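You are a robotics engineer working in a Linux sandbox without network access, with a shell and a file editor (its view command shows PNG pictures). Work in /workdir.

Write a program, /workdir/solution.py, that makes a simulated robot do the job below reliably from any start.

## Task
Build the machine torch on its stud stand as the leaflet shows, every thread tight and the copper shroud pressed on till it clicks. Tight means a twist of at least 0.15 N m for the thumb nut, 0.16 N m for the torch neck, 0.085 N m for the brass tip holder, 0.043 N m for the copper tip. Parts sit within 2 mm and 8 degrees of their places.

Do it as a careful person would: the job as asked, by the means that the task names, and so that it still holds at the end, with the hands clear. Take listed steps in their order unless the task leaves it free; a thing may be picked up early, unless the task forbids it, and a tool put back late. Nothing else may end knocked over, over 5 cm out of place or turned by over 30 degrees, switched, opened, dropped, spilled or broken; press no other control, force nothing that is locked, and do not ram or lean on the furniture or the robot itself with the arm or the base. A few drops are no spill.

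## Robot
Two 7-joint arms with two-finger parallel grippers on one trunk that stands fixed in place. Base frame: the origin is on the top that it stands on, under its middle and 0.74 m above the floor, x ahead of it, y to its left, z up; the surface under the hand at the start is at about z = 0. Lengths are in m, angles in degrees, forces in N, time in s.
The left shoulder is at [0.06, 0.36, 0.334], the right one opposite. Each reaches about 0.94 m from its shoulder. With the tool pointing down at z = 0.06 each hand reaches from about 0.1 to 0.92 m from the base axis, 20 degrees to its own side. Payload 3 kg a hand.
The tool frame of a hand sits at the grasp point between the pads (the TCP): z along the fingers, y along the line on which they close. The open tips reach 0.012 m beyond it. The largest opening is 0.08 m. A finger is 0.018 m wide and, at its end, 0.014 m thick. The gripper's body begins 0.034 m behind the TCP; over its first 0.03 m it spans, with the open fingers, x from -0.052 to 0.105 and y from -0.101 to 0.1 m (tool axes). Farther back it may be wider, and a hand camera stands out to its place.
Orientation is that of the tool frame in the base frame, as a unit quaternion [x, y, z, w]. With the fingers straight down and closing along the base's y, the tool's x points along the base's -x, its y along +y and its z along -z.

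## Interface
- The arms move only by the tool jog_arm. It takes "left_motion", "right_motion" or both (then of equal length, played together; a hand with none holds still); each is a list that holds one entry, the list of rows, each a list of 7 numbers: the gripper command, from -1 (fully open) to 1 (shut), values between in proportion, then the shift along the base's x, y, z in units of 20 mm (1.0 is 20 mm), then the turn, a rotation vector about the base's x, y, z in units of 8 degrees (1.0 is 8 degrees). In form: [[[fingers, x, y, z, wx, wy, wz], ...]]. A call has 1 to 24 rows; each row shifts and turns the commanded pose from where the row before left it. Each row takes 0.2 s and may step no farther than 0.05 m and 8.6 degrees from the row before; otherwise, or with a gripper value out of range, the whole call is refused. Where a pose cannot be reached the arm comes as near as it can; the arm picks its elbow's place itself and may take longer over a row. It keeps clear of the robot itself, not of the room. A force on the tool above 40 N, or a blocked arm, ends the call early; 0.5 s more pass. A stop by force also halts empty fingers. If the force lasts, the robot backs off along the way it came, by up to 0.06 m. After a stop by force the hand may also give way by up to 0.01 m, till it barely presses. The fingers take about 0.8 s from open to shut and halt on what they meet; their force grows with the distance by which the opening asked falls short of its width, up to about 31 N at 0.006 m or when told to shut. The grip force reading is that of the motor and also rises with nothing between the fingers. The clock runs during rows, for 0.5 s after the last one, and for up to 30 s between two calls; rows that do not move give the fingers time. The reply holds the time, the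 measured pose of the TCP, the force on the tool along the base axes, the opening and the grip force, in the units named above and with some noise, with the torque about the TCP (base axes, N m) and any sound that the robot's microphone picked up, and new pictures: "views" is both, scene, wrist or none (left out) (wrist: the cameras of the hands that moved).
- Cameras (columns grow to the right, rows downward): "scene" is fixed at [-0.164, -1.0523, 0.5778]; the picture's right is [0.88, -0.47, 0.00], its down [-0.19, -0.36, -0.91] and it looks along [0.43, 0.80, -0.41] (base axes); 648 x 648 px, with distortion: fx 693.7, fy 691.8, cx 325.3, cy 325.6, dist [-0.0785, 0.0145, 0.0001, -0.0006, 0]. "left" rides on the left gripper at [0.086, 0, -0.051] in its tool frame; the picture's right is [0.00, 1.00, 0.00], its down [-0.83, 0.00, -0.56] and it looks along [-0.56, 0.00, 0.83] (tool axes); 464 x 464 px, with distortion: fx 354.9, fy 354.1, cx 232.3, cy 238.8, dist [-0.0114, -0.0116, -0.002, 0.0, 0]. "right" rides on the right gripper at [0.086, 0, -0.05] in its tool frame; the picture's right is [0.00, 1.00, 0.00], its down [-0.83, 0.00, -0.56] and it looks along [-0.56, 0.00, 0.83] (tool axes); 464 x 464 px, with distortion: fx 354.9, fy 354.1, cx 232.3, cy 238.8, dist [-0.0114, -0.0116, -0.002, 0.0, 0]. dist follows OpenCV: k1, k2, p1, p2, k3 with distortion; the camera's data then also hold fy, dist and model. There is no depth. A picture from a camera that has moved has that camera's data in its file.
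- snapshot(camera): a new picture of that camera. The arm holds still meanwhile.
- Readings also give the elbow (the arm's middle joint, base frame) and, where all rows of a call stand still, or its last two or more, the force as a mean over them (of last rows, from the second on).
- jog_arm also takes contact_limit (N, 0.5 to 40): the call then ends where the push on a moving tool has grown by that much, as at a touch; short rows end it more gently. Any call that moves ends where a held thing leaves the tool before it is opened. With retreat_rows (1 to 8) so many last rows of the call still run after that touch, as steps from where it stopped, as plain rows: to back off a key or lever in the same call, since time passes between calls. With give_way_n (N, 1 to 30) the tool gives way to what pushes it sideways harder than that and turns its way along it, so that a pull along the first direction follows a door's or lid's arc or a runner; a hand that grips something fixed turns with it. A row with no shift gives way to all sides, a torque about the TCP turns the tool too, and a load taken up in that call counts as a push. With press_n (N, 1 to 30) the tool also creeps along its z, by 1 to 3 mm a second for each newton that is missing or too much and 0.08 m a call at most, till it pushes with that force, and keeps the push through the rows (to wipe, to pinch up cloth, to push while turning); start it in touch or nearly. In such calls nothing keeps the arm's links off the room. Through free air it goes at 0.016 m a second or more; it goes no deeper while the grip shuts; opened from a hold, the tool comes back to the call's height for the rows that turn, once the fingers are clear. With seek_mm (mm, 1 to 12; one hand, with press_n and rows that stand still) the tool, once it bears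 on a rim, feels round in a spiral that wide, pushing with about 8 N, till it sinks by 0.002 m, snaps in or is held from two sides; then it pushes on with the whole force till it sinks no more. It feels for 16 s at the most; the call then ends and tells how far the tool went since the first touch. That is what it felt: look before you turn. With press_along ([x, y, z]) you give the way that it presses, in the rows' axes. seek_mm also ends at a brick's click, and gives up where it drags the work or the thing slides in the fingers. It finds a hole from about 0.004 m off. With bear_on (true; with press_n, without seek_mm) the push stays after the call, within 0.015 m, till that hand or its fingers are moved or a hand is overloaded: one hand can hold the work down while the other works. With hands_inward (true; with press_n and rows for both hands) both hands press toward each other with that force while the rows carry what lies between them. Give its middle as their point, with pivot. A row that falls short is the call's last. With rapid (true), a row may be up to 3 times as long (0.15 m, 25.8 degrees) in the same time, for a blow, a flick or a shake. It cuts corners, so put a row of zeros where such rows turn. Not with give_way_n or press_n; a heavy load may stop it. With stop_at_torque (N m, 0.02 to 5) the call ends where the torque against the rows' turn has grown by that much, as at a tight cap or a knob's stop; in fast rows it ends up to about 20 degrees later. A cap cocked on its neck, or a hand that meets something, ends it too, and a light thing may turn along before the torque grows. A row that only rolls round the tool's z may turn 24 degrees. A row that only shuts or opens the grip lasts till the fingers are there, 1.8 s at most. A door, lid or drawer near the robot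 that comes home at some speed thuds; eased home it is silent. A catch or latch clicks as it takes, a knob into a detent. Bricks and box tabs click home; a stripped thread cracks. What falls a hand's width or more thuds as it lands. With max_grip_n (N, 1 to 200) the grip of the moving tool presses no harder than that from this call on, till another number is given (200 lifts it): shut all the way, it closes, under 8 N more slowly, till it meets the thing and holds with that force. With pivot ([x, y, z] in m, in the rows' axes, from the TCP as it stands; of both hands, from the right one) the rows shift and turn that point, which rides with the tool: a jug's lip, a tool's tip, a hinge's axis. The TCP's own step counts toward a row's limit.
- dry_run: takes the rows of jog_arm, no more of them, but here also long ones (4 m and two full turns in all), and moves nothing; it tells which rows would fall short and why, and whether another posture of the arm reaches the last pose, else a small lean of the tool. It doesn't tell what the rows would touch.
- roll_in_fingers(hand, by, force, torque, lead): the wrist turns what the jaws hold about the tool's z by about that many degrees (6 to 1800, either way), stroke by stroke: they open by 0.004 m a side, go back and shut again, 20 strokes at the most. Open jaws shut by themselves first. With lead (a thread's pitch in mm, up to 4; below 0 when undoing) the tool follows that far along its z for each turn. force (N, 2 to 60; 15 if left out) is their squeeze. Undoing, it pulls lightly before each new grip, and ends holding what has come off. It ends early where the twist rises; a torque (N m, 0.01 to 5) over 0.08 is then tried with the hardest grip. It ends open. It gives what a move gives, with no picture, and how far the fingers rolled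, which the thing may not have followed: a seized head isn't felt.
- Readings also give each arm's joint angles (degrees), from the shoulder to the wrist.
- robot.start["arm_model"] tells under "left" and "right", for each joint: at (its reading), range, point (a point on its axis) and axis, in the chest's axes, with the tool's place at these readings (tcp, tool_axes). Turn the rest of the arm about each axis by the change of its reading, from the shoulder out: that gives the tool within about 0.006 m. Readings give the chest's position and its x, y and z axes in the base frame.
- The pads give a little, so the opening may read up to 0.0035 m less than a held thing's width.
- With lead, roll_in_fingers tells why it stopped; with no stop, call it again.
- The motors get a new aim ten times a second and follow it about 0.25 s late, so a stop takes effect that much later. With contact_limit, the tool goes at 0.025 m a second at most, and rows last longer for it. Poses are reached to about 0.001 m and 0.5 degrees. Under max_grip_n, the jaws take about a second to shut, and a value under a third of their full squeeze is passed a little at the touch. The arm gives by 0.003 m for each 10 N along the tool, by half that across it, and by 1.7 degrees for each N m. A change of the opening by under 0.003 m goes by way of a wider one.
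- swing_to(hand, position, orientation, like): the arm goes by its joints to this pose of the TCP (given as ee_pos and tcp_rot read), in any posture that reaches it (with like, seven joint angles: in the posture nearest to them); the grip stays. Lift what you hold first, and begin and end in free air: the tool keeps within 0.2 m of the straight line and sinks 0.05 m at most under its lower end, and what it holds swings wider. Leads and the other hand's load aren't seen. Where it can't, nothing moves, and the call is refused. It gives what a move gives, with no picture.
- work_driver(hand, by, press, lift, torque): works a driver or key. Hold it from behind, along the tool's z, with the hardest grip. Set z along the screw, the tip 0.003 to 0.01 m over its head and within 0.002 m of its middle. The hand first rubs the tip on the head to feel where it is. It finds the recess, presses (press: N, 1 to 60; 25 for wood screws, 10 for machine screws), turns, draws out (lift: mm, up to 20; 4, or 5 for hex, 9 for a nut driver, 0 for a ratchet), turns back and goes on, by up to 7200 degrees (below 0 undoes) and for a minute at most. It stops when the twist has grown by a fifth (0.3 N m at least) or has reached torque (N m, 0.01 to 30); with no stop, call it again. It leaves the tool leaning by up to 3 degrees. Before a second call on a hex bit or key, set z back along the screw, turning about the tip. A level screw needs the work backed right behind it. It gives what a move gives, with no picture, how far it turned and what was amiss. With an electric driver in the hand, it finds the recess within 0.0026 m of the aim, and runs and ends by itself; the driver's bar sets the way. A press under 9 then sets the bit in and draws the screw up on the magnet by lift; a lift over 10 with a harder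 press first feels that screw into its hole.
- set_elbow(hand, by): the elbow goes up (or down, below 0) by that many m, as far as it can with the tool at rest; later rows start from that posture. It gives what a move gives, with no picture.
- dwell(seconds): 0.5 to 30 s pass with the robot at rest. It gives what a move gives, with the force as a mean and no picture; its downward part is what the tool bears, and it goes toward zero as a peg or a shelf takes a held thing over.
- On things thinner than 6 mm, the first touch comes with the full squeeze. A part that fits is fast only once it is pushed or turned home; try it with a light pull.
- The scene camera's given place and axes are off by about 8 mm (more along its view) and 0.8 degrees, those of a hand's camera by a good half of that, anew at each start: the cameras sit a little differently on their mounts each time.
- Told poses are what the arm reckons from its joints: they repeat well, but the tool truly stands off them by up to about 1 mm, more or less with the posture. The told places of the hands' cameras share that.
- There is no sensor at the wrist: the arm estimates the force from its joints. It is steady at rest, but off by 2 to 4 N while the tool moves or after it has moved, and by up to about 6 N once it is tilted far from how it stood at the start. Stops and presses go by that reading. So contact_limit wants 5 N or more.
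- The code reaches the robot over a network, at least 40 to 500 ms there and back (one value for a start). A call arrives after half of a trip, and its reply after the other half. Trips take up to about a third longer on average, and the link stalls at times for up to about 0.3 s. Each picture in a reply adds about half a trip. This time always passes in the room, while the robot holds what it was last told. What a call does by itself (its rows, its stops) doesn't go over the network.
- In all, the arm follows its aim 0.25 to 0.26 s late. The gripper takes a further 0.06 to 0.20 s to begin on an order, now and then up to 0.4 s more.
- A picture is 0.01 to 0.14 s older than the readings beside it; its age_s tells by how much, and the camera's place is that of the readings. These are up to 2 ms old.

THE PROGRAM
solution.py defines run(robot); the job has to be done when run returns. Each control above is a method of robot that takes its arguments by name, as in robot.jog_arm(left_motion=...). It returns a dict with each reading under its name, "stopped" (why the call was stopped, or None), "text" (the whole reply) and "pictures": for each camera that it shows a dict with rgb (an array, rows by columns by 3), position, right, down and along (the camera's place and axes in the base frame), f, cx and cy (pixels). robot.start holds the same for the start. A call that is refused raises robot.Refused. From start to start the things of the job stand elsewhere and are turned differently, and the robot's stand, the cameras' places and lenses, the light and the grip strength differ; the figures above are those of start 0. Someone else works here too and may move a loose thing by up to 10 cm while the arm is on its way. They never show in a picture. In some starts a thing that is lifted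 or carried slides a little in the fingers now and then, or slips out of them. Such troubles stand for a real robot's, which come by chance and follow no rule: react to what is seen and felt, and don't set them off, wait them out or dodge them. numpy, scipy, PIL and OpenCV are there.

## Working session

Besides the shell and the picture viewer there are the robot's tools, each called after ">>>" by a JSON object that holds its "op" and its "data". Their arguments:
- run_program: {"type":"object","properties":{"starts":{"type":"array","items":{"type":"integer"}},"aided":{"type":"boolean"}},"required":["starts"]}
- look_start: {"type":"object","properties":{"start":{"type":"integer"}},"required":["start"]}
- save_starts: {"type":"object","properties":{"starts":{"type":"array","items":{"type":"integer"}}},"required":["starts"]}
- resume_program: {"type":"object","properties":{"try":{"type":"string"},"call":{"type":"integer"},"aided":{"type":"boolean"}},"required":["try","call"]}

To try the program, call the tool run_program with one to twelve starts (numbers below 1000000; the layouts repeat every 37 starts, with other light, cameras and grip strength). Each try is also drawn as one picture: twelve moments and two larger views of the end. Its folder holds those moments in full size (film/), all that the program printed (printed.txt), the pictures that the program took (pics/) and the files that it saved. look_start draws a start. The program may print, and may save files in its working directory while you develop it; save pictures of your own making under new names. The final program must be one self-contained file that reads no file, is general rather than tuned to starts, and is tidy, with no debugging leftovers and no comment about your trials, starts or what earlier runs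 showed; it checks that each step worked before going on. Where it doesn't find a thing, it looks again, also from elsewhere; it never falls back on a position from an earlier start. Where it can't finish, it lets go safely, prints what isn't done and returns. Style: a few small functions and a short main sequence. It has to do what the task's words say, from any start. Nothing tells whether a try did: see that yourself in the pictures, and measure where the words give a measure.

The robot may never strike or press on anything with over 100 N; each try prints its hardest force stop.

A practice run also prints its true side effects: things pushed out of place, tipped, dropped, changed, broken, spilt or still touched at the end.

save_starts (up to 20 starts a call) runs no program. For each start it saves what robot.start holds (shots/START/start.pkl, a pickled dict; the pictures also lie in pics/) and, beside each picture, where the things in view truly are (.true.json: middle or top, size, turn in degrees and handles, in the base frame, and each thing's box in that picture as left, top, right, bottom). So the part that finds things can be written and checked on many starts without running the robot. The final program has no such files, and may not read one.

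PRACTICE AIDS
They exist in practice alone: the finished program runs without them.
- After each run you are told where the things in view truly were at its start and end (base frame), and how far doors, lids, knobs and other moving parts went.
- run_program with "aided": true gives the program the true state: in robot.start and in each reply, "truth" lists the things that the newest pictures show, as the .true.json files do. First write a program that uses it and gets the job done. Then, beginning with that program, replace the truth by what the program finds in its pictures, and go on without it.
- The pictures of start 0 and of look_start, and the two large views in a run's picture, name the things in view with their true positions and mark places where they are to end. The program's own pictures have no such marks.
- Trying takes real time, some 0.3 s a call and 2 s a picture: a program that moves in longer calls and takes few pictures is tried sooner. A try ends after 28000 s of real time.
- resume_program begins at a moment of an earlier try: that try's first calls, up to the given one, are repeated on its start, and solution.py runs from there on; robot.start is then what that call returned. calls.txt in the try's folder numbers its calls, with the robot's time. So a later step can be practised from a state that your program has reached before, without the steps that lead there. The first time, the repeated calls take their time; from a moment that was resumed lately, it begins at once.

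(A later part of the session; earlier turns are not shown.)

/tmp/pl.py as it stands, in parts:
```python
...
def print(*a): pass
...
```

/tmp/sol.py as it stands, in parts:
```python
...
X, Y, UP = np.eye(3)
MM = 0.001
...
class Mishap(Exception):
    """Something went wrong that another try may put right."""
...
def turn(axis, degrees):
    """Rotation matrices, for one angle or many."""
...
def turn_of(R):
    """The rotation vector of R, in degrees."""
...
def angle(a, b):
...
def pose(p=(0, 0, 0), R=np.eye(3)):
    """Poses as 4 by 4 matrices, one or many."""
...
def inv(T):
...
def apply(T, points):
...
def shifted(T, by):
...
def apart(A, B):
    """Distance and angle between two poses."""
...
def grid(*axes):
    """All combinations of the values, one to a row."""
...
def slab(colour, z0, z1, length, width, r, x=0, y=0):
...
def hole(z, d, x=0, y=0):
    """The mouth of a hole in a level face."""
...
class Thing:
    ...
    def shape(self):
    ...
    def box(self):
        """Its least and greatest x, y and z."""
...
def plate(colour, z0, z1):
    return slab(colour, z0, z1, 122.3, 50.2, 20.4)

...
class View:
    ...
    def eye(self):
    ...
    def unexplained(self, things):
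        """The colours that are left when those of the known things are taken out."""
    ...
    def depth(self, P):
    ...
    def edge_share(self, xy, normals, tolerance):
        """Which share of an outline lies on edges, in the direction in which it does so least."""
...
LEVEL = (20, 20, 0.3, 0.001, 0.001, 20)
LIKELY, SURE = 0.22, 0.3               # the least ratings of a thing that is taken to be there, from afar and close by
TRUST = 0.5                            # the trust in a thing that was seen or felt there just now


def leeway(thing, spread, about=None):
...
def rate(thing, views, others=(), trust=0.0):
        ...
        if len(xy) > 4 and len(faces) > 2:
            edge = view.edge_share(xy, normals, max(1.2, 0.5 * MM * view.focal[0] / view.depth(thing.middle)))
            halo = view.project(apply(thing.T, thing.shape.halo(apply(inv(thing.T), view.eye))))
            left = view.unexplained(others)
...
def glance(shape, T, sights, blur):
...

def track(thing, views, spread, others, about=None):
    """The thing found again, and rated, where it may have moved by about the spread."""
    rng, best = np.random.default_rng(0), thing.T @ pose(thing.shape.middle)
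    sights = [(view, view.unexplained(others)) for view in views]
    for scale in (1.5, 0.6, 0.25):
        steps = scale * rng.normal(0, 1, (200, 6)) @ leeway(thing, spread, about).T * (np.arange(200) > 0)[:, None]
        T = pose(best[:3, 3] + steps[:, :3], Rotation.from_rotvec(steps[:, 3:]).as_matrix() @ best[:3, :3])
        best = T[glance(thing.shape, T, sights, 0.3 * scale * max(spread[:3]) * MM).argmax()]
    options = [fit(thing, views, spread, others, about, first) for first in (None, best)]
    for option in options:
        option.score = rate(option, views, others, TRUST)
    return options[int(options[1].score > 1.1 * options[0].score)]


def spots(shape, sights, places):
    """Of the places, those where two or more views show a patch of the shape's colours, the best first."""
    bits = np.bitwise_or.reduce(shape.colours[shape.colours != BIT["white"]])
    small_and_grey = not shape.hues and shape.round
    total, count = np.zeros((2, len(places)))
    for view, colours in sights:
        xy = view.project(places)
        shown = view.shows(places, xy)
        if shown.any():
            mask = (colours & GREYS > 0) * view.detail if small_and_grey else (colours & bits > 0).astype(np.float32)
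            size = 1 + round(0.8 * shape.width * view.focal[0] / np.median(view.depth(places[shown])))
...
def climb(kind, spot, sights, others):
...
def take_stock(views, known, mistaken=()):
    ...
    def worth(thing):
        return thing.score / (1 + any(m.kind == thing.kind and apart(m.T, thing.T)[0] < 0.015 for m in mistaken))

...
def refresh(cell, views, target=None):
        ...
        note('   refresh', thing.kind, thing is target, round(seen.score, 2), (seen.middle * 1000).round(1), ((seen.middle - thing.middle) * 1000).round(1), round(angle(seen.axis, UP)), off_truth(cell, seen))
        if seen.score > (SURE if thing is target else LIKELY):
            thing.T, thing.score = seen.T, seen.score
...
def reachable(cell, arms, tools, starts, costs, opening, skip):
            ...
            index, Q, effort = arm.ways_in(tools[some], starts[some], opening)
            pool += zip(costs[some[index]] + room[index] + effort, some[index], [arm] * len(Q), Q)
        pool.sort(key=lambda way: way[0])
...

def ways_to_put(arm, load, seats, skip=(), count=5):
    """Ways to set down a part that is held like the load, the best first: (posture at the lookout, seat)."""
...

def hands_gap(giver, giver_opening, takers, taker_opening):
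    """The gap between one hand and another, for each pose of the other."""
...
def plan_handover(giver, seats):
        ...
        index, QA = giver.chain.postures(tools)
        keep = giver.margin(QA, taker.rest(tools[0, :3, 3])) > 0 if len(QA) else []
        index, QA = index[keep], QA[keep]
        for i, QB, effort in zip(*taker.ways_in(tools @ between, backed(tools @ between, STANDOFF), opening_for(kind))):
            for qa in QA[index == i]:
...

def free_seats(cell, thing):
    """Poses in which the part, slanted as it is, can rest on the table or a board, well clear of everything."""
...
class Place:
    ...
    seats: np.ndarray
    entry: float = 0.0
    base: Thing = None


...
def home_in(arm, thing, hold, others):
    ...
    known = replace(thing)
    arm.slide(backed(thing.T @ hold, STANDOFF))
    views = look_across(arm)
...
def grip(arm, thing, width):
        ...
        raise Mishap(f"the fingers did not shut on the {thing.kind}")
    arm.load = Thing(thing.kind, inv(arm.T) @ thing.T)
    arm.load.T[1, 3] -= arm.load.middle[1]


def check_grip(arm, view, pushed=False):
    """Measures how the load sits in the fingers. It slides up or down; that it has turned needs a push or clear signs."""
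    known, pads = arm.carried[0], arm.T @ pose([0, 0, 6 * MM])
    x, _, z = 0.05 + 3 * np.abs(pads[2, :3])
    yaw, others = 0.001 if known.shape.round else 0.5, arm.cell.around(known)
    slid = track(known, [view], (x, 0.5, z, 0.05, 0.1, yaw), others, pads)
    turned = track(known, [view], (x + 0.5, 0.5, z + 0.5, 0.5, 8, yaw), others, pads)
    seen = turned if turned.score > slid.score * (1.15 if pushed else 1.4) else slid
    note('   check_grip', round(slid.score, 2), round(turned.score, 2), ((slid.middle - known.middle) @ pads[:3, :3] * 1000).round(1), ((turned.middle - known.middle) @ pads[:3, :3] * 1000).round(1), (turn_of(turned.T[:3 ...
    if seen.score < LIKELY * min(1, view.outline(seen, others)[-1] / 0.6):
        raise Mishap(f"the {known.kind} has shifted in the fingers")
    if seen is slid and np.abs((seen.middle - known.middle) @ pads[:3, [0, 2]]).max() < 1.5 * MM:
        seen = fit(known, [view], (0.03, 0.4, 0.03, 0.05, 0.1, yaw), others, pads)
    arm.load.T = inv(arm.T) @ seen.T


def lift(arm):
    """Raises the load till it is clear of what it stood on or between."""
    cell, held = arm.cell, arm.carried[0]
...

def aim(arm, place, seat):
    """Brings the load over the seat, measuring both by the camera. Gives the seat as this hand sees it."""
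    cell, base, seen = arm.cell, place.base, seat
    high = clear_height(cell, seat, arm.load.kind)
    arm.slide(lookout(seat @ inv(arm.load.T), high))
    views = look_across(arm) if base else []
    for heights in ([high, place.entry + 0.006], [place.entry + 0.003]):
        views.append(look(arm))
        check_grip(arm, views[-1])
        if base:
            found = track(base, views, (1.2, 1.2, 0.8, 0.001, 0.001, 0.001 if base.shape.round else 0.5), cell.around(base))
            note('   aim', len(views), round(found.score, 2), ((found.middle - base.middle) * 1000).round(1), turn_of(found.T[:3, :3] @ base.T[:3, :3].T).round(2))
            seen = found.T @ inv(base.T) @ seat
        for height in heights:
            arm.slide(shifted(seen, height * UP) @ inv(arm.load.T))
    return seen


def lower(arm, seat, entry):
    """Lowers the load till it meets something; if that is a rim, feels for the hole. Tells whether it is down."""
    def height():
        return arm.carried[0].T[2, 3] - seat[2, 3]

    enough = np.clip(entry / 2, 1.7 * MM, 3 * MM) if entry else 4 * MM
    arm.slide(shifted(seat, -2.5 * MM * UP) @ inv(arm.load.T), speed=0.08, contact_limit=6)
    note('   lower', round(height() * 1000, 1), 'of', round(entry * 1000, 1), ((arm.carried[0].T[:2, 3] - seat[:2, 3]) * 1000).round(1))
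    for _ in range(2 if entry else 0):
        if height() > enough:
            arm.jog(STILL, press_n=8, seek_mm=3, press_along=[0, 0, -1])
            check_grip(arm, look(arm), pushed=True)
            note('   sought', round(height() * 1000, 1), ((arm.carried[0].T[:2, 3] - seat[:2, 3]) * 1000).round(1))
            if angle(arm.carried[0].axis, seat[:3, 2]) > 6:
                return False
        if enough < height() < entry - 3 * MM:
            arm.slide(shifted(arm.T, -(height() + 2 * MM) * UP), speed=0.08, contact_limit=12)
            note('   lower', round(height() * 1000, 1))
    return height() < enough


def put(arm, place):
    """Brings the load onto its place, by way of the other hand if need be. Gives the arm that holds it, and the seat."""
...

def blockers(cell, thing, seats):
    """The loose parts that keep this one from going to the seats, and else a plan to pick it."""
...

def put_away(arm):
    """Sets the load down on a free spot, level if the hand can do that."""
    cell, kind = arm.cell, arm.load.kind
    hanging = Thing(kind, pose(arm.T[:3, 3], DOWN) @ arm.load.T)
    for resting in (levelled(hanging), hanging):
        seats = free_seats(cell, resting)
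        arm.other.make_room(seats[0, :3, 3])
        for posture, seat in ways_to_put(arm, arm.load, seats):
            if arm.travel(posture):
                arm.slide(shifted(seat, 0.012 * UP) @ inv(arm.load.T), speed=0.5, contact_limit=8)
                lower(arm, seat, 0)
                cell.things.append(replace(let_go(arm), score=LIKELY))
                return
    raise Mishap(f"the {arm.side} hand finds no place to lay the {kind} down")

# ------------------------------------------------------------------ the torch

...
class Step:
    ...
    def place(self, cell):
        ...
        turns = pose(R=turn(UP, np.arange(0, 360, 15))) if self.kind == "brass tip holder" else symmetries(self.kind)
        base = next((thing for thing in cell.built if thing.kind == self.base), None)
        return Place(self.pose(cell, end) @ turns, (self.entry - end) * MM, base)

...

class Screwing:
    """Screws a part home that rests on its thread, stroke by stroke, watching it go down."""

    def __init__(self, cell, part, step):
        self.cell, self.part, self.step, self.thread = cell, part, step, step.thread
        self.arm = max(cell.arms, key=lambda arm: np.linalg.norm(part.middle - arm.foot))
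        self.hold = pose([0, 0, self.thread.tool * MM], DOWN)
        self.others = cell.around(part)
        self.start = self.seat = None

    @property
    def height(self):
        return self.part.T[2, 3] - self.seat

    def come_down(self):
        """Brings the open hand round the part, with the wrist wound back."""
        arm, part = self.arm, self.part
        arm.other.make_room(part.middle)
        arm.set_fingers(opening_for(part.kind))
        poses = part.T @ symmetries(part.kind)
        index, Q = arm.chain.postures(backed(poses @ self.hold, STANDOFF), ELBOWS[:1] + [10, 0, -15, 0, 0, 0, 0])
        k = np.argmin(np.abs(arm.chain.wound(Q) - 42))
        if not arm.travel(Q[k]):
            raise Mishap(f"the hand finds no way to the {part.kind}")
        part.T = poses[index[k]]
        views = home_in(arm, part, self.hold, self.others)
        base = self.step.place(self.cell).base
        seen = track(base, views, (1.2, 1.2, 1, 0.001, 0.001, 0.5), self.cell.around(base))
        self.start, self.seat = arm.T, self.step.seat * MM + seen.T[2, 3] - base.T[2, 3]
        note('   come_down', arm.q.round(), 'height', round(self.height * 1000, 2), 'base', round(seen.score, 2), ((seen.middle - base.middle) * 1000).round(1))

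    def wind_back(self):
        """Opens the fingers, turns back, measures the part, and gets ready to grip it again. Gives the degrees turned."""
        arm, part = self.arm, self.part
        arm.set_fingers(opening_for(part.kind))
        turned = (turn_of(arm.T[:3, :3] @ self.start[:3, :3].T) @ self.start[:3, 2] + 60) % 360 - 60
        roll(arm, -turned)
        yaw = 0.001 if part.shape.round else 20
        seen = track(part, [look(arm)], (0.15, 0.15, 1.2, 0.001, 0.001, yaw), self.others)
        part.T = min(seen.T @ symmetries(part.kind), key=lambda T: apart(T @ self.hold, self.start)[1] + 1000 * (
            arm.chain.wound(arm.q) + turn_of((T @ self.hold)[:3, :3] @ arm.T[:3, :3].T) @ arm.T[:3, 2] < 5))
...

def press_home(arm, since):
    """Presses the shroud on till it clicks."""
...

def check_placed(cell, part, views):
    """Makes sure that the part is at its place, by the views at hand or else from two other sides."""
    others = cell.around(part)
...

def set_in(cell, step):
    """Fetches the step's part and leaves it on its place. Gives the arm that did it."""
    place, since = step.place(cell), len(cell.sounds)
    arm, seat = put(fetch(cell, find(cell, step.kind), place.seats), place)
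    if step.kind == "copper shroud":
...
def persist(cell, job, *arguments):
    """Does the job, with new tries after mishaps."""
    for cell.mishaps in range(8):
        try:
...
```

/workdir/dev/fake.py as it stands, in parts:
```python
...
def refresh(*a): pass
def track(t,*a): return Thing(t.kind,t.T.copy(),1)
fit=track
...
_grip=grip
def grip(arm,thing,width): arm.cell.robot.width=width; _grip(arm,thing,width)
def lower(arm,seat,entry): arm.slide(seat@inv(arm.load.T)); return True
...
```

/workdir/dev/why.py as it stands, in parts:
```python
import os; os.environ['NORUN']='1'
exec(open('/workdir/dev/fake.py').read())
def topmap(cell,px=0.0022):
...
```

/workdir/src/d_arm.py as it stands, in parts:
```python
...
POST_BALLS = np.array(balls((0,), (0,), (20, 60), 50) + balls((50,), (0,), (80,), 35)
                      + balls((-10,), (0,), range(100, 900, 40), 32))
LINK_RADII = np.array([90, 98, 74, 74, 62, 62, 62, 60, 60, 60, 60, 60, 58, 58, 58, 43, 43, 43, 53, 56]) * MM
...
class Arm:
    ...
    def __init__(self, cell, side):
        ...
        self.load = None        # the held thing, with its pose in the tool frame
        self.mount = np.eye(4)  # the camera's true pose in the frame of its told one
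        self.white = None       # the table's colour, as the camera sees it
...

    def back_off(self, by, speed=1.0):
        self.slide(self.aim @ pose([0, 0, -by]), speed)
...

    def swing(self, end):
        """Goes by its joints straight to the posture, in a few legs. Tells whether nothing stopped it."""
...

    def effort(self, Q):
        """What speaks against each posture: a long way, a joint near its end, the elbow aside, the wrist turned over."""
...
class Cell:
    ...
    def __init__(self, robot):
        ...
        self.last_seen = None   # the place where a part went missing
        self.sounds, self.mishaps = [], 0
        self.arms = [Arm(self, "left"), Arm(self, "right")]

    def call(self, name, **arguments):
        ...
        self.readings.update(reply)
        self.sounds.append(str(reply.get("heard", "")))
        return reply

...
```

```bash
cd /workdir; cat dev/harness.py | head -120; python3 - <<'E'
import sys; sys.path.insert(0,'/workdir/dev')
from load import *
import glob,os,collections
for r in sorted(glob.glob('/workdir/runs/028_*')):
    r=os.path.basename(r); H=[];n10=0;s10=[]
    for c in calls(r):
        if c[2].get('heard'): H.append((c[3],c[2]['heard']))
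        if c[1].get('contact_limit')==10:
            n10+=1
            if c[2].get('stopped'): s10.append(c[3])
    print(r,n10,s10,H[:8])
E
```

```text
# ---- development harness
import pickle as _pk, time as _tm, os as _os, sys as _sys, traceback as _tb
np.set_printoptions(precision=4,suppress=True,linewidth=220)
class Logged:
    def __init__(s,robot,n=0):
        s._r=robot; s.Refused=robot.Refused; s.start=robot.start; s.n=n; s.t0=_tm.time(); s.f=open('calls.pkl','wb'); s.txt=open('log.txt','w',buffering=1)
        _pk.dump(('start',{},dict(robot.start),n),s.f); globals()['note']=s.note
    def note(s,*a): print(*a,file=s.txt)
    def __getattr__(s,name):
        fn=getattr(s._r,name)
        def call(**kw):
            short={k:(f'{len(v[0])}x{np.round(v[0][0],3).tolist()}' if k.endswith('motion') else np.round(v,3).tolist() if isinstance(v,(list,float)) else v) for k,v in kw.items() if k!='orientation'}
            if name=='swing_to': short=kw['hand']+str(np.round(kw['like']).astype(int).tolist())
            try: r=fn(**kw)
            except s.Refused as e:
                s.note(f'#- {name} {short} REFUSED {e}'); raise
            s.n+=1
            _pk.dump((name,kw,dict(r),s.n),s.f); s.f.flush()
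            h=kw.get('hand') or ('left' if 'left_motion' in kw else 'right' if 'right_motion' in kw else None)
            o=''
            if h and name!='dry_run' or name=='dwell':
                for h in ([h] if h else ['left','right']):
                    o+=f" p={r.get(h+'_ee_pos')} F={r.get(h+'_wrist_force')} M={r.get(h+'_moment')} g={r.get(h+'_finger_gap')} {r.get(h+'_grasp_force')}N"
            extra={k:v for k,v in r.items() if k not in('text','pictures','truth','time_s','stopped','arm_model','taken') and not k.startswith(('left_','right_','chest','left joints','right joints','stopped in'))}
            more=[l for l in r['text'].split('\n') if l.strip() and not l.startswith(('time_s','left_','right_','chest','stopped in','left joints','right joints')) and l.split(':')[0] not in extra] if name!='snapshot' else ''
            s.note(f"#{s.n} t={r.get('time_s')} rt={_tm.time()-s.t0:.0f} {name} {short}{o} {('STOP '+str(r['stopped']).split('; the commanded')[0].replace('the force on the tool changed by as much as was asked','TOUCH').replace('stopped in row ','')) if r['stopped'] else ''} {extra or ''} {more or ''}")
            return r
        return call
import copyreg as _cr
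class _P(_pk.Pickler):
    def persistent_id(s,o):
        if isinstance(o,Logged): return 'robot'
        if isinstance(o,type) and globals().get(o.__name__) is o and o.__module__==Cell.__module__: return o.__name__
    def reducer_override(s,o):
        if not isinstance(o,(type,Logged)) and globals().get(type(o).__name__) is type(o) and type(o).__module__==Cell.__module__: return (_cr._reconstructor,(type(o),object,None),o.__dict__)
        return NotImplemented
def checkpoint(cell,name,**extra):
    with open(f'state_{cell.robot.n}.pkl','wb') as f: _P(f).dump((cell,extra))
    cell.robot.note('CHECKPOINT',name,cell.robot.n)
def restore(robot,run,n):
    class U(_pk.Unpickler):
        def persistent_load(s,k): return robot if k=='robot' else globals()[k]
    return U(open(f'/workdir/runs/{run}/state_{n}.pkl','rb')).load()
def note(*a): pass
def off_truth(cell,thing):
    T=[t for t in cell.readings.get('truth',[]) if t['name']==thing.kind]
    if not T: return ''
    t=min(T,key=lambda t:np.linalg.norm(np.array(t['centre'])-thing.middle)); d=(thing.middle-t['centre'])*1000
    return f"<{d[0]:.0f} {d[1]:.0f} {d[2]:.0f} t{angle(thing.axis,UP):.0f}/{t['tilt']}>"
028_start39 15 [] []
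028_start40 22 [] [(1227, 'snap')]
028_start42 26 [] [(1277, 'snap')]
028_start43 28 [1341, 1361] [(1402, 'snap')]
028_start44 36 [] [(1751, 'snap'), (1761, 'pop'), (1774, 'snap'), (1784, 'pop'), (1797, 'snap'), (1807, 'pop'), (1854, 'snap')]
028_start45 18 [] []
028_start46 2 [] []
028_start51 10 [] []
028_start53 13 [] []
028_start54 0 [] []
028_start70 10 [] []
028_start71 8 [334] []
```

```bash
cd /workdir; cat > /tmp/e1.py <<'E'
exec(open('/workdir/dev/ed.py').read())
# vision
sub('b','return slab(colour, z0, z1, 122.3, 50.2, 20.4)','return slab(colour, z0, z1, 121.7, 50.1, 20.4)')
sub('c','''LIKELY, SURE = 0.22, 0.3               # the least ratings of a thing that is taken to be there, from afar and close by
TRUST = 0.5                            # the trust in a thing that was seen or felt there just now
''','''FAINT, LIKELY, SURE = 0.14, 0.2, 0.28  # the least ratings of a thing that is kept in sight, found, and checked off
TRUST = 0.5                            # the trust in a thing that was seen or felt there just now
''')
sub('c','''            edge = view.edge_share(xy, normals, max(1.2, 0.5 * MM * view.focal[0] / view.depth(thing.middle)))
''','''            play = (0.4 * MM + 0.008 * thing.shape.size) * view.focal[0] / view.depth(thing.middle)
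            edge = view.edge_share(xy, normals, max(1.2, play))
''')
put('c','def track(','def spots(','''def track(thing, views, spread, others, about=None):
    """The thing found again, and rated, where it may have moved by about the spread."""
    rng, best, columns = np.random.default_rng(0), thing.T @ pose(thing.shape.middle), leeway(thing, spread, about)

    def odds(middles):
        return np.exp(-0.05 * ((middles - thing.middle) ** 2).sum(-1) / np.linalg.norm(columns[:3], 2) ** 2)

    sights = [(view, view.unexplained(others)) for view in views]
    for scale in (1.5, 0.6, 0.25):
        steps = scale * rng.normal(0, 1, (200, 6)) @ columns.T * (np.arange(200) > 0)[:, None]
        T = pose(best[:3, 3] + steps[:, :3], Rotation.from_rotvec(steps[:, 3:]).as_matrix() @ best[:3, :3])
        best = T[(glance(thing.shape, T, sights, 0.3 * scale * max(spread[:3]) * MM) * odds(T[:, :3, 3])).argmax()]
    near, far = (fit(thing, views, spread, others, about, first) for first in (None, best))
    for option in (near, far):
        option.score = rate(option, views, others, TRUST)
    return far if far.score * odds(far.middle) > 1.1 * near.score * odds(near.middle) else near


def in_sight(thing, view, others):
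    """Whether the view bears the thing out, as far as it can show it."""
    return rate(thing, [view], others, TRUST) >= FAINT * min(1, view.outline(thing, others)[-1] / 0.6)


''')
sub('c','return thing.score / (1 + any(','return thing.score / (1 + 0.5 * any(')
sub('e','if seen.score > (SURE if thing is target else LIKELY):','if seen.score > (LIKELY if thing is target else FAINT):')
# arms
sub('d','''                      + balls((-10,), (0,), range(100, 900, 40), 32))''','''                      + [ball for z in range(100, 800, 30) for ball in balls((12 - 0.22 * z,), (0,), (z,), 26)])''')
put('d','    def swing(self, end):','    def effort(','''    def swing_to(self, q):
        """Tells whether the robot agreed to swing to the posture."""
        T = self.chain.forward(q)[0][0]
        try:
            reply = self.cell.call("swing_to", hand=self.side, position=T[:3, 3].tolist(), like=q.tolist(),
                                   orientation=Rotation.from_matrix(T[:3, :3]).as_quat().tolist())
        except self.cell.robot.Refused:
            return False
        self.aim = self.T if reply["stopped"] else T
        self.check_load(reply)
        return True

    def swing(self, end):
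        """Goes by its joints straight to the posture, by rows where a swing is refused. Tells whether it got there."""
        legs = math.ceil(np.abs((end - self.q) / [50, 50, 50, 50, 70, 70, 150]).max())
        stops = np.linspace(self.q, end, 4 * legs + 1)[1:]
        while len(stops):
            done = next((n for n in range(min(4, len(stops)), 0, -1) if self.swing_to(stops[n - 1])), 0)
            goal, stops = self.chain.forward(stops[max(0, done - 1)])[0][0], stops[max(1, done):]
            if not done:
                self.slide(goal)
            if self.cell.readings["stopped"] or apart(self.T, goal)[0] > 0.01:
                return False
        return True

    def travel(self, goal):
        """Swings to the posture by a clear way. Tells whether it got there."""
        route = self.route(goal)
        return route is not None and all(self.swing(end) for end in route)

''')
sub('d','''    def back_off(self, by, speed=1.0):''','''    def reach(self, goal, **options):
        """Goes straight to the goal and makes sure that it got there."""
        self.slide(goal, **options)
        if apart(self.T, goal)[0] > 2 * MM:
            raise Mishap(f"the {self.side} hand is held up")

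    def back_off(self, by, speed=1.0):''')
sub('d','''        self.mount = np.eye(4) ''','''        self.up = -UP           # the way up in the tool frame, when the load was last measured
        self.mount = np.eye(4) ''')
sub('d','''        self.sounds.append(str(reply.get("heard", "")))
''','''        self.clicked = "snap" in str(reply.get("heard")) or "click" in str(reply.get("heard")) or self.clicked
''')
sub('d','''        self.sounds, self.mishaps = [], 0
''','''        self.clicked = False    # whether a click was heard since a part began to go on
        self.mishaps = 0
''')
# plans
sub('f','''            pool += zip(costs[some[index]] + room[index] + effort, some[index], [arm] * len(Q), Q)''',
'''            effort = effort + 2 * cell.whim(2)[cell.arms.index(arm)]
            pool += zip(costs[some[index]] + room[index] + effort, some[index], [arm] * len(Q), Q)''')
put('f','def ways_to_put(','def hands_gap(','''def ways_to_put(arm, load, seats, skip=(), count=5, short=0.0):
    """Ways to bring a part that is held like the load to the seats, or that much short of them: (first posture, seat)."""
    tools = shifted(seats @ inv(load.T), short * UP)
    starts = lookout(tools, clear_height(arm.cell, seats[0], load.kind) - 5 * short)
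    ways = reachable(arm.cell, [arm], tools, starts, awkwardness(tools) + arm.cell.whim(len(tools)), opening_for(load.kind), skip)
    return [(posture, seats[k]) for _, (_, k, _, posture) in zip(range(count), ways)]


''')
sub('f','''        keep = giver.margin(QA, taker.rest(tools[0, :3, 3])) > 0 if len(QA) else []
        index, QA = index[keep], QA[keep]
''','''        if not len(QA):
            continue
        (away, keep), resting = giver.follow(QA, backed(tools[index], 0.06), 2), taker.rest(tools[0, :3, 3])
        keep &= (giver.margin(QA, resting) > 0) & (giver.margin(away[:, -1], resting) > -0.005)
        index, QA = index[keep], QA[keep]
''')
put('f','def free_seats(',None,'''def free_seats(cell, thing, bottom):
    """For a few spots on the table or a board, well clear of everything, the poses of the part with its bottom there."""
    radius = np.linalg.norm((apply(thing.T, thing.shape.corners) - thing.middle)[:, :2], axis=1).max()
    ys = [other.T[1, 3] for other in cell.things]
    xs, ys = np.arange(0.08, 0.58, 0.004), np.arange(min(ys + [-0.44]), max(ys + [0.44]), 0.004)
    points = grid(xs, ys, np.array([6, 16, 24, 36, 50]) * MM).reshape(len(xs), len(ys), 5, 3)
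    filled = cell.distance(points, [thing], 0.004) < 0.002
    on_board = filled[..., 0] & (cell.distance(points[..., 0, :], [t for t in cell.things if "board" not in t.kind]) < -0.002)
    room = np.array([cv2.distanceTransform(np.pad(mask & ~filled[..., 1:].any(-1), 1).astype(np.uint8), cv2.DIST_L2, 5)[1:-1, 1:-1]
                     for mask in (~filled[..., 0], on_board)]) * 0.004 - radius
    level = points[..., 0, :] * [1, 1, 0]
    cost = np.linalg.norm(level - thing.middle, axis=-1) * 3 + np.maximum(0, 0.035 - room) * 150
    for point, reach, weight in [(cell.built[0].T[:3, 3], 0.14 + radius, 100)] + [(arm.foot, 0.3, 30) for arm in cell.arms]:
        cost += np.maximum(0, reach - np.linalg.norm(level - point, axis=-1)) * weight
    cost += np.maximum(0, level[..., 0] - 0.44) * 50 + np.maximum(0, 0.25 - level[..., 0]) * 15
    cost += np.where(room < 4 * MM, np.inf, 0) + cell.whim(cost.size).reshape(cost.shape)
    for _ in range(6):
        floor, i, j = np.unravel_index(cost.argmin(), cost.shape)
        if np.isfinite(cost[floor, i, j]):
            spot = level[i, j] + (floor * 12 * MM - bottom) * UP
            yield pose(spot, turn(UP, np.arange(0, 360, 30))) @ shifted(thing.T, -thing.middle * [1, 1, 0])
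        cost[:, np.linalg.norm(level - level[i, j], axis=-1) < 0.06] = np.inf
''')
# handling
put('g','    arm.slide(backed(thing.T @ hold, STANDOFF))','def grip(','''    arm.reach(backed(thing.T @ hold, STANDOFF))
    views = look_across(arm)
    for back in (STANDOFF, 0.03):
        if back < STANDOFF:
            arm.reach(backed(thing.T @ hold, back))
        views.append(look(arm))
        seen = track(known, views, spread, others)
        note('   home_in', round(seen.score, 2), round(rate(seen, views[-1:], others, TRUST), 2), ((seen.middle - known.middle) * 1000).round(1), turn_of(seen.T[:3, :3] @ known.T[:3, :3].T).round(1), off_truth(arm.cell, seen))
        if not in_sight(seen, views[-1], others):
            raise Mishap(f"the {thing.kind} is not where it was")
        thing.T = seen.T
    arm.reach(backed(thing.T @ hold, 0.012), contact_limit=10)
    arm.reach(thing.T @ hold, contact_limit=8)


''')
sub('g','''    arm.load = Thing(thing.kind, inv(arm.T) @ thing.T)
''','''    arm.load, arm.up = Thing(thing.kind, inv(arm.T) @ thing.T), arm.T[2, :3]
''')
put('g','def check_grip(','def lift(','''def check_grip(arm, view, pushed=False):
    """Measures how the load sits in the fingers. It slides up or down; that it has turned needs a push or clear signs."""
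    known, pads = arm.carried[0], arm.T @ pose([0, 0, 6 * MM])
    ups = [arm.T[2, :3]] + [arm.up] * (angle(arm.up, arm.T[2, :3]) > 20)
    slides = [(0.05 + 3 * abs(x), 0.5, 0.05 + 3 * abs(z)) for x, _, z in ups]
    yaw, others = 0.001 if known.shape.round else 0.5, arm.cell.around(known)
    slid = max((track(known, [view], (*slide, 0.05, 0.1, yaw), others, pads) for slide in slides), key=lambda seen: seen.score)
    turned = track(known, [view], (*np.max(slides, 0) + [0.5, 0, 0.5], 0.5, 8, yaw), others, pads)
    seen = turned if turned.score > slid.score * (1.15 if pushed else 1.4) else slid
    note('   check_grip', round(slid.score, 2), round(turned.score, 2), ((slid.middle - known.middle) @ pads[:3, :3] * 1000).round(1), ((turned.middle - known.middle) @ pads[:3, :3] * 1000).round(1), (turn_of(turned.T[:3, :3] @ known.T[:3, :3].T) @ pads[:3, :3]).round(1)[1], 'TURNED' * (seen is turned), off_truth(arm.cell, seen))
    if not in_sight(seen, view, others):
        raise Mishap(f"the {known.kind} has shifted in the fingers")
    if seen is slid and np.abs((seen.middle - known.middle) @ pads[:3, [0, 2]]).max() < 1.5 * MM:
        seen = fit(known, [view], (0.03, 0.4, 0.03, 0.05, 0.1, yaw), others, pads)
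    arm.load.T, arm.up = inv(arm.T) @ seen.T, ups[0]


''')
put('g','def aim(','def blockers(','''def aim(arm, place, seat):
    """Brings the load over the seat, measuring both by the camera. Gives the seat as this hand sees it."""
    cell, base, seen = arm.cell, place.base, seat
    high = clear_height(cell, seat, arm.load.kind)
    arm.slide(lookout(seat @ inv(arm.load.T), high))
    views = look_across(arm)
    for heights in ([high, place.entry + 0.006], [place.entry + 0.003]):
        views.append(look(arm))
        check_grip(arm, views[-1])
        found = track(base, views, (1.2, 1.2, 0.8, 0.001, 0.001, 0.001 if base.shape.round else 0.5), cell.around(base))
        note('   aim', len(views), round(found.score, 2), ((found.middle - base.middle) * 1000).round(1), turn_of(found.T[:3, :3] @ base.T[:3, :3].T).round(2))
        if found.score > FAINT / 2:
            seen = found.T @ inv(base.T) @ seat
        for height in heights:
            (arm.slide if height == high else arm.reach)(shifted(seen, height * UP) @ inv(arm.load.T))
    return seen


def sink(arm, seat, force):
    """Lowers the load to the seat, slowly at the end, till it meets something."""
    for height, speed in ((5 * MM, 0.08), (-2.5 * MM, 0.035)):
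        drop = arm.carried[0].T[2, 3] - seat[2, 3] - height
        if drop > MM and arm.slide(shifted(arm.aim, -drop * UP), speed, contact_limit=force)["stopped"]:
            break


def lower(arm, seat, entry):
    """Lowers the load into or over what it goes on; if it meets a rim, feels for the hole. Tells whether it is down."""
    def height():
        return 0 if arm.cell.clicked else arm.carried[0].T[2, 3] - seat[2, 3]

    enough, arm.cell.clicked = np.clip(entry / 2, 1.7 * MM, 3.2 * MM), False
    sink(arm, seat, 6)
    note('   lower', round(height() * 1000, 1), 'of', round(entry * 1000, 1), ((arm.carried[0].T[:2, 3] - seat[:2, 3]) * 1000).round(1))
    for _ in range(2):
        if height() > enough:
            arm.jog(STILL, press_n=8, seek_mm=3, press_along=[0, 0, -1])
            check_grip(arm, look(arm), pushed=True)
            note('   sought', round(height() * 1000, 1), ((arm.carried[0].T[:2, 3] - seat[:2, 3]) * 1000).round(1))
            if angle(arm.carried[0].axis, seat[:3, 2]) > 6 and not arm.cell.clicked:
                return False
        if enough < height() < entry - 3 * MM:
            sink(arm, seat, 12)
            note('   lower', round(height() * 1000, 1))
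    return height() < enough


def put(arm, place):
    """Brings the load onto its place, by way of the other hand if need be. Gives the arm that holds it, and the seat."""
    def ways():
        return ways_to_put(arm, arm.load, place.seats) or ways_to_put(arm, arm.load, place.seats, short=2 * MM)

    if not ways():
        arm = hand_over(arm, place.seats)
    arm.other.make_room(place.seats[0, :3, 3])
    seat = next((seat for posture, seat in ways() if arm.travel(posture)), None)
    if seat is None:
        raise Mishap(f"the hand finds no way to set the {arm.load.kind} down")
    note('PUT', arm.load.kind, arm.side, arm.q.round())
    for _ in range(3):
        seen = aim(arm, place, seat)
        if lower(arm, seen, place.entry):
            return arm, seen
        rise = clear_height(arm.cell, seat, arm.load.kind) + seat[2, 3] - arm.carried[0].T[2, 3]
        arm.slide(shifted(arm.T, rise * UP), speed=0.3)
    raise Mishap(f"the {arm.load.kind} does not go on")


''')
put('g','def put_away(',None,'''def put_away(arm):
    """Sets the load down on a free spot, level if the hand can do that."""
    cell, kind = arm.cell, arm.load.kind
    hanging = Thing(kind, pose(arm.T[:3, 3], DOWN) @ arm.load.T)
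    for resting in (levelled(hanging), hanging):
        tips = apply(resting.T @ inv(arm.load.T), [[-0.009, 0, 0.012], [0.009, 0, 0.012]])
        for seats in free_seats(cell, resting, min(resting.box[0][2], tips[:, 2].min() - 2 * MM)):
            arm.other.make_room(seats[0, :3, 3])
            for posture, seat in ways_to_put(arm, arm.load, seats, count=2):
                if arm.travel(posture):
                    arm.reach(shifted(seat, 0.012 * UP) @ inv(arm.load.T), speed=0.5, contact_limit=8)
                    sink(arm, seat, 6)
                    cell.things.append(replace(let_go(arm), score=LIKELY))
                    return
    raise Mishap(f"the {arm.side} hand finds no place to lay the {kind} down")
''')
sub('g','''    entry: float = 0.0
    base: Thing = None
''','''    entry: float
    base: Thing
''')
# building
put('h','class Screwing:','def set_in(','''class Screwing:
    """Screws a part home that rests on its thread, stroke by stroke, watching it go down."""

    def __init__(self, cell, part, step):
        self.cell, self.part, self.thread = cell, part, step.thread
        self.arm = max(cell.arms, key=lambda arm: np.linalg.norm(part.middle - arm.foot))
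        self.hold = pose([0, 0, self.thread.tool * MM], DOWN)
        self.others = cell.around(part)
        self.seat, self.travel = step.pose(cell)[2, 3], (step.thread.start - step.seat) * MM
        self.start, self.heights = None, []

    def come_down(self):
        """Brings the open hand round the part, with the wrist wound back."""
        arm, part = self.arm, self.part
        arm.other.make_room(part.middle)
        arm.set_fingers(opening_for(part.kind))
        poses = part.T @ symmetries(part.kind)
        index, Q = arm.chain.postures(backed(poses @ self.hold, STANDOFF), ELBOWS[:1] + [10, 0, -15, 0, 0, 0, 0])
        k = np.argmin(np.abs(arm.chain.wound(Q) - 42))
        if not arm.travel(Q[k]):
            raise Mishap(f"the hand finds no way to the {part.kind}")
        part.T = poses[index[k]]
        home_in(arm, part, self.hold, self.others)
        self.start = arm.T
        note('   come_down', arm.q.round(), 'height', round((part.T[2, 3] - self.seat) * 1000, 2))

    def wind_back(self):
        """Opens the fingers, turns back, measures the part's height, and gets ready to grip it again."""
        arm, part = self.arm, self.part
        arm.set_fingers(opening_for(part.kind))
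        roll(arm, 60 - (turn_of(arm.T[:3, :3] @ self.start[:3, :3].T) @ self.start[:3, 2] + 60) % 360)
        view = look(arm)
        seen = track(part, [view], (0.15, 0.15, 1.2, 0.001, 0.001, 0.001 if part.shape.round else 20), self.others)
        note('   stroke height', round((seen.T[2, 3] - self.seat) * 1000, 2), round(seen.score, 2), arm.q.round(), off_truth(self.cell, seen))
        if not in_sight(seen, view, self.others):
            raise Mishap(f"the {part.kind} has come off its thread")
        part.T = min(seen.T @ symmetries(part.kind), key=lambda T: apart(T @ self.hold, self.start)[1] + 1000 * (
            arm.chain.wound(arm.q) + turn_of((T @ self.hold)[:3, :3] @ arm.T[:3, :3].T) @ arm.T[:3, 2] < 5))
        self.heights.append(np.clip(part.T[2, 3] - self.seat, -2 * MM, min(self.heights) + MM))
        part.T[2, 3] = self.seat + self.heights[-1]
        if abs(arm.q[2]) > 45:
            arm.back_off(STANDOFF)
            self.come_down()
        else:
            arm.reach(part.T @ self.hold)

    def gain(self, strokes):
        """How many strokes' worth the part has sunk in the last so many."""
        before = self.heights[-1 - strokes] if len(self.heights) > strokes else np.inf
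        return (before - self.heights[-1]) / (self.thread.pitch * MM * STROKE / 360)

    def run_down(self):
        """Turns the part with a light grip till it is on its seat and sinks no more."""
        self.heights = [self.part.T[2, 3] - self.seat]
        while self.gain(3) > 1.3 or self.heights[-1] > min(2.5 * MM, 0.55 * self.travel):
            if self.gain(7) < 1:
                raise Mishap(f"the {self.part.kind} does not run down its thread")
            self.arm.set_fingers(0, max_grip_n=14)
            roll(self.arm, STROKE, self.thread.pitch, **({"press_n": 5} if self.gain(3) < 1.3 else {}))
            self.wind_back()

    def tighten(self):
        """Turns on with a firm grip till the twist is over the least, and then till the fingers slip."""
        arm = self.arm
        for _ in range(4):
            arm.set_fingers(0, max_grip_n=FIRM)
            reply = roll(arm, 120, step=5, stop_at_torque=self.thread.tight + 0.025)
            note('   twist', reply["stopped"], reply[arm.side + "_moment"])
            if "torque" in str(reply["stopped"]):
                roll(arm, 90, step=5)
                arm.set_fingers(opening_for(self.part.kind))
                return
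            self.wind_back()
        raise Mishap(f"the {self.part.kind} does not get tight")

    def finish(self):
        self.come_down()
        self.run_down()
        self.tighten()
        self.arm.back_off(0.015, speed=0.3)
        self.arm.back_off(0.045)
        self.part.T = track(self.part, [look(self.arm)], (0.3, 0.3, 0.5, 0.001, 0.001, 20), self.others).T


def press_home(arm):
    """Presses the shroud on till it clicks."""
    for force in (12, 25):
        arm.jog(STILL * 2, press_n=force, press_along=[0, 0, -1])
        if arm.cell.clicked:
            return
    raise Mishap("the copper shroud does not click")


def check_placed(cell, step, views):
    """Makes sure that the part in work is at its place, by the views at hand or else from two other sides."""
    part, others = cell.in_work, cell.around(cell.in_work)
    highest = 3 * MM if step.thread is None else (step.thread.start - step.seat + 2.5) * MM
    for closer in [False] * bool(views) + [True]:
        views = views_round(cell, part.middle, 0.145 + part.shape.size) if closer else views
        seen = track(part, views, (0.4 + closer, 0.4 + closer, 3, 2, 2, 1), others)
        off = seen.T[:3, 3] - step.pose(cell)[:3, 3]
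        note('   in place', round(seen.score, 2), (off * 1000).round(1), round(angle(seen.axis, UP), 1), off_truth(cell, seen))
        if seen.score > SURE and np.linalg.norm(off[:2]) < 4 * MM and -3.5 * MM < off[2] < highest and angle(seen.axis, UP) < 7:
            return
    sights = [(view, view.unexplained(others)) for view in views]
    seen = settle_on(part.kind, [seen.T @ pose(part.shape.middle), *climb(part.kind, part.middle, sights, others)], views, others)
    cell.in_work, cell.last_seen = None, part.middle * [1, 1, 0]
    part.T, part.score = seen.T, seen.score
    if seen.score < LIKELY:
        cell.things.remove(part)
    raise Mishap(f"the {part.kind} is not in its place")


''')
sub('h','''    place, since = step.place(cell), len(cell.sounds)
''','''    place = step.place(cell)
''')
sub('h','press_home(arm, since)','press_home(arm)')
sub('h','check_placed(cell, part, views)\n    if step','check_placed(cell, step, views)\n    if step')
sub('h','''        base = next((thing for thing in cell.built if thing.kind == self.base), None)
''','''        base = next((thing for thing in cell.built if thing.kind == self.base), cell.built[0])
''')
sub('h','for cell.mishaps in range(8):','for cell.mishaps in range(12):')
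E
python3 /tmp/e1.py && ./mk.sh && cat dev/fake.py dev/fk.sh dev/main.py
```

```text
exec(open('/workdir/dev/off.py').read()); exec(open('/workdir/dev/data.py').read())
import traceback
VERB=os.environ.get('V')
LOG=[]
def note(*a):
    s=' '.join(str(x) for x in a)
    if VERB and not s.startswith('   '): print(f'[{time.process_time()-T0:.0f}]',s,flush=True)
    LOG.append(a)
import builtins
def print(*a,**k):
    if a[0]!='trying again:': builtins.print(*a,**k)
class FakeRobot:
    class Refused(Exception): pass
    def __init__(s,cell): s.cell=cell; s.width=0; s.n=0; s.swings=0
    def out(s,arm,q,gap=None):
        T=arm.chain.forward(q)[0][0]; r={arm.side+'_joint angles':q,arm.side+'_ee_pos':T[:3,3],arm.side+'_tcp_rot':Rotation.from_matrix(T[:3,:3]).as_quat(),'stopped':None,'text':'',arm.side+'_moment':[0,0,0]}
        if gap is not None: r[arm.side+'_finger_gap']=gap
        s.n+=1; return r
    def swing_to(s,hand,position,like,orientation):
        s.swings+=1; return s.out([a for a in s.cell.arms if a.side==hand][0],np.array(like))
    def jog_arm(s,left_motion=None,right_motion=None,**o):
        arm=s.cell.arms[left_motion is None]; T=arm.aim; q=arm.q
        for r in (left_motion or right_motion)[0]:
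            T=nudged(T,np.r_[np.array(r[1:4])*0.02,np.radians(np.array(r[4:])*8)])
            Q,ok=arm.chain.solve(T[None],q[None],5); q=Q[0]
        if not ok[0]: note('SHORT',arm.side,q.round(),sys._getframe(3).f_code.co_name,sys._getframe(4).f_code.co_name)
        g=arm.robot_gap(q)[0]
        if g<0.011 and sys._getframe(4).f_code.co_name not in('home_in','grip','let_go') and not all(a.T[2,3]>0.1 and np.linalg.norm(a.T[:3,3]-a.other.T[:3,3])<0.15 for a in s.cell.arms): note('GUARD',round(g*1000),sys._getframe(4).f_code.co_name)
        return {**s.out(arm,q,max(0.04*(1-r[0]),s.width if r[0]>0.99 else 0)),'heard':'snap','text':'' if ok[0] else 'out of reach'}
class FV:
    def outline(s,*a): return [1]
def look(arm): return FV()
def refresh(*a): pass
def track(t,*a): return Thing(t.kind,t.T.copy(),1)
fit=track
def rate(*a): return 1
def off_truth(*a): return ''
def check_placed(*a): pass
_grip=grip
def grip(arm,thing,width): arm.cell.robot.width=width; _grip(arm,thing,width)
def lower(arm,seat,entry): arm.slide(seat@inv(arm.load.T)); return True
def _rd(s): roll(s.arm,240); s.wind_back()
Screwing.run_down=_rd; Screwing.tighten=lambda s:None
def survey(*a): return []
def load_layout(st):
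    run=[r for r in RUNS if r.endswith('start'+st)][0]
    n=sorted(int(f.split('_')[-1][:-4]) for f in glob.glob(f'/workdir/runs/{run}/state_*.pkl'))[0]
    old,_=restore(None,run,n); R=type('R',(),{'start':old.readings}); cell=Cell(R); cell.robot=FakeRobot(cell)
    K,TR=pickle.load(open(f'/workdir/known/{st}.pkl','rb')); cell.things=[Thing(*k) for k in K]
    for t in cell.things:
        if 'holder' in t.kind: t.T=t.T@pose(R=turn(UP,30))
    FIX={'9':('thumb nut',0,[0.35,-0.246,0]),'11':('thumb nut',1,[0.407,-0.267,0]),'19':('thumb nut',1,[0.464,-0.204,0]),'15':('insulator ring',None,[0.184,-0.554,0]),'23':('die spring',3,None)}
    if st in FIX:
        k,i,p=FIX[st]
        if i is not None: t=[t for t in cell.things if t.kind==k][i]; cell.things.remove(t)
        cell.things.append(Thing(k,pose(p if p else t.middle*[1,1,0]+[0,0,0.012]),0.5))
    if st=='23': cell.things.append(Thing('plate board',pose([0.345,0.46,0],turn(UP,-90))))
    if st=='34': t=[t for t in cell.things if t.kind=='thumb nut'][1]; t.T=pose([0.408,-0.009,0.0])
    cell.built=[t for t in cell.things if t.kind=='stand']
    return cell
if __name__!='x' and not os.environ.get('NORUN'):
  for st in sys.argv[1].split(','):
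    cell=load_layout(st); T0=time.process_time(); LOG.clear(); res='ok'
    import builtins
    try:
        persist(cell,clear_the_stand)
        for step in STEPS: persist(cell,mount,step)
    except Failed as e: res=f'FAILED {step.kind if len(cell.built)>1 else ""} {e}'
    except Exception: traceback.print_exc(); res='CRASH'
    ev=[]
    for a in LOG:
        if a[0]=='PICK' and (a[3]>7 or a[4]): ev.append(f'{a[1].split()[-1]}:{a[3]}/p{a[4]:.0f}/t{a[6]}')
        elif a[0] in('ASIDE',): ev.append('ASIDE-'+a[1].split()[-1])
        elif a[0]=='MISHAP' and str(a[1]) not in ev: ev.append(str(a[1]))
        elif a[0]=='HANDOVER': ev.append('HO')
        elif a[0] in('SHORT','GUARD'): ev.append(' '.join(map(str,a)))
    print(st,res,f'{time.process_time()-T0:.0f}s calls {cell.robot.n} swings {cell.robot.swings}',' '.join(ev),flush=True)
#!/bin/bash
cd /workdir; ./mk.sh; export OMP_NUM_THREADS=1
python3 dev/fake.py $1 > /tmp/f1 2>&1 & python3 dev/fake.py $2 > /tmp/f2 2>&1; wait; cat /tmp/f1 /tmp/f2 | cut -c1-${3:-420}

RESUME=None
_run=run; _persist=persist; _Cell=Cell
def persist(cell,job,*a):
    if RESUME and not a and len(cell.built)>1: return
    if a and STEPS.index(a[0])<len(cell.built)-1: return
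    checkpoint(cell,job.__name__+' '+(a[0].kind if a else '')+f' cpu={_tm.process_time():.0f}')
    if not a:
        for t in cell.things: note('  THING',t.kind,round(t.score,2),(t.middle*1000).round(1),round(angle(t.axis,UP)),off_truth(type('C',(),{'readings':robot_start}),t))
    return _persist(cell,job,*a)
def run(robot):
    global get_bearings
    globals()['robot_start']=robot.start; robot=Logged(robot,RESUME[1] if RESUME else 0)
    if RESUME:
        old=restore(robot,*RESUME)[0]
        def get_bearings(cell):
            cell.__dict__.update(old.__dict__)
            for a in cell.arms: a.cell=cell
        Cell.__init__=lambda s,r:None
    try: _run(robot)
    except Exception: note('CRASH',_tb.format_exc()); raise
    note('END',f'cpu={_tm.process_time():.0f}')
```

```bash
cd /workdir; cat > /tmp/e2.py <<'E'
exec(open('/workdir/dev/ed.py').read())
sub('h','''        while self.gain(3) > 1.3 or self.heights[-1] > min(2.5 * MM, 0.55 * self.travel):
''','''        low = max(min(2.5 * MM, 0.55 * self.travel), self.heights[0] - 0.7 * self.travel)
        while self.gain(3) > 1.3 or self.heights[-1] > low:
''')
sub('/workdir/dev/fake.py','def _rd(s): roll(s.arm,240); s.wind_back()','def _rd(s): s.heights=[0.003]')
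E
python3 /tmp/e2.py; ./mk.sh; export OMP_NUM_THREADS=1; (python3 dev/fake.py 21,22,29,25,27,18,20,23,30,19,24,26,31,32,33,34,35,36 > /tmp/f1 2>&1 &) ; (python3 dev/fake.py 12,15,11,13,0,1,10,9,4,2,3,5,6,7,8,14,16,17 > /tmp/f2 2>&1 &); sleep 560; cut -c1-420 /tmp/f1 /tmp/f2
```

```text
21 ok 62s calls 624 swings 299 spring:6.9/p-150/t30 spring:5.2/p170/t13 spring:4.2/p-10/t17 nut:8.2/p70/t20 ring:4.6/p180/t0 the hand finds no way to set the insulator ring down ring:5.1/p180/t0
22 ok 38s calls 535 swings 226 spring:5.3/p180/t0 spring:1.8/p180/t5 spring:5.6/p10/t10 ring:2.2/p180/t0
29 ok 54s calls 590 swings 264 ASIDE-spring spring:1.6/p180/t0 nut:2.8/p10/t10 nut:5.6/p-60/t30 ring:5.6/p170/t10 diffuser:5.0/p-20/t20
12 FAILED  too many mishaps 98s calls 91 swings 64 ASIDE-ring ring:2.3/p180/t0 the hands have no room for the insulating plate
15 FAILED  too many mishaps 143s calls 38 swings 23 ASIDE-plate the hands have no room for the insulating plate
11 FAILED spring housing too many mishaps 34s calls 72 swings 39 ASIDE-holder holder:1.7/p-10/t10 the hands have no room for the spring housing
13 FAILED copper tip too many mishaps 106s calls 503 swings 238 neck:5.7/p-20/t20 ring:2.4/p180/t0 holder:2.1/p-10/t10 diffuser:2.3/p10/t10 the hands have no room for the copper tip
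0 FAILED thumb nut too many mishaps 110s calls 414 swings 244 ASIDE-plate plate:0.9/p10/t14 ASIDE-spring spring:1.8/p180/t0 SHORT right [ -12.   -8.   62.  172.   31.   13. -250.] slide back_off spring:9.8/p-90/t3 HO the hands have no room for the thumb nut GUARD -27 back_off GUARD -27 back_off
```

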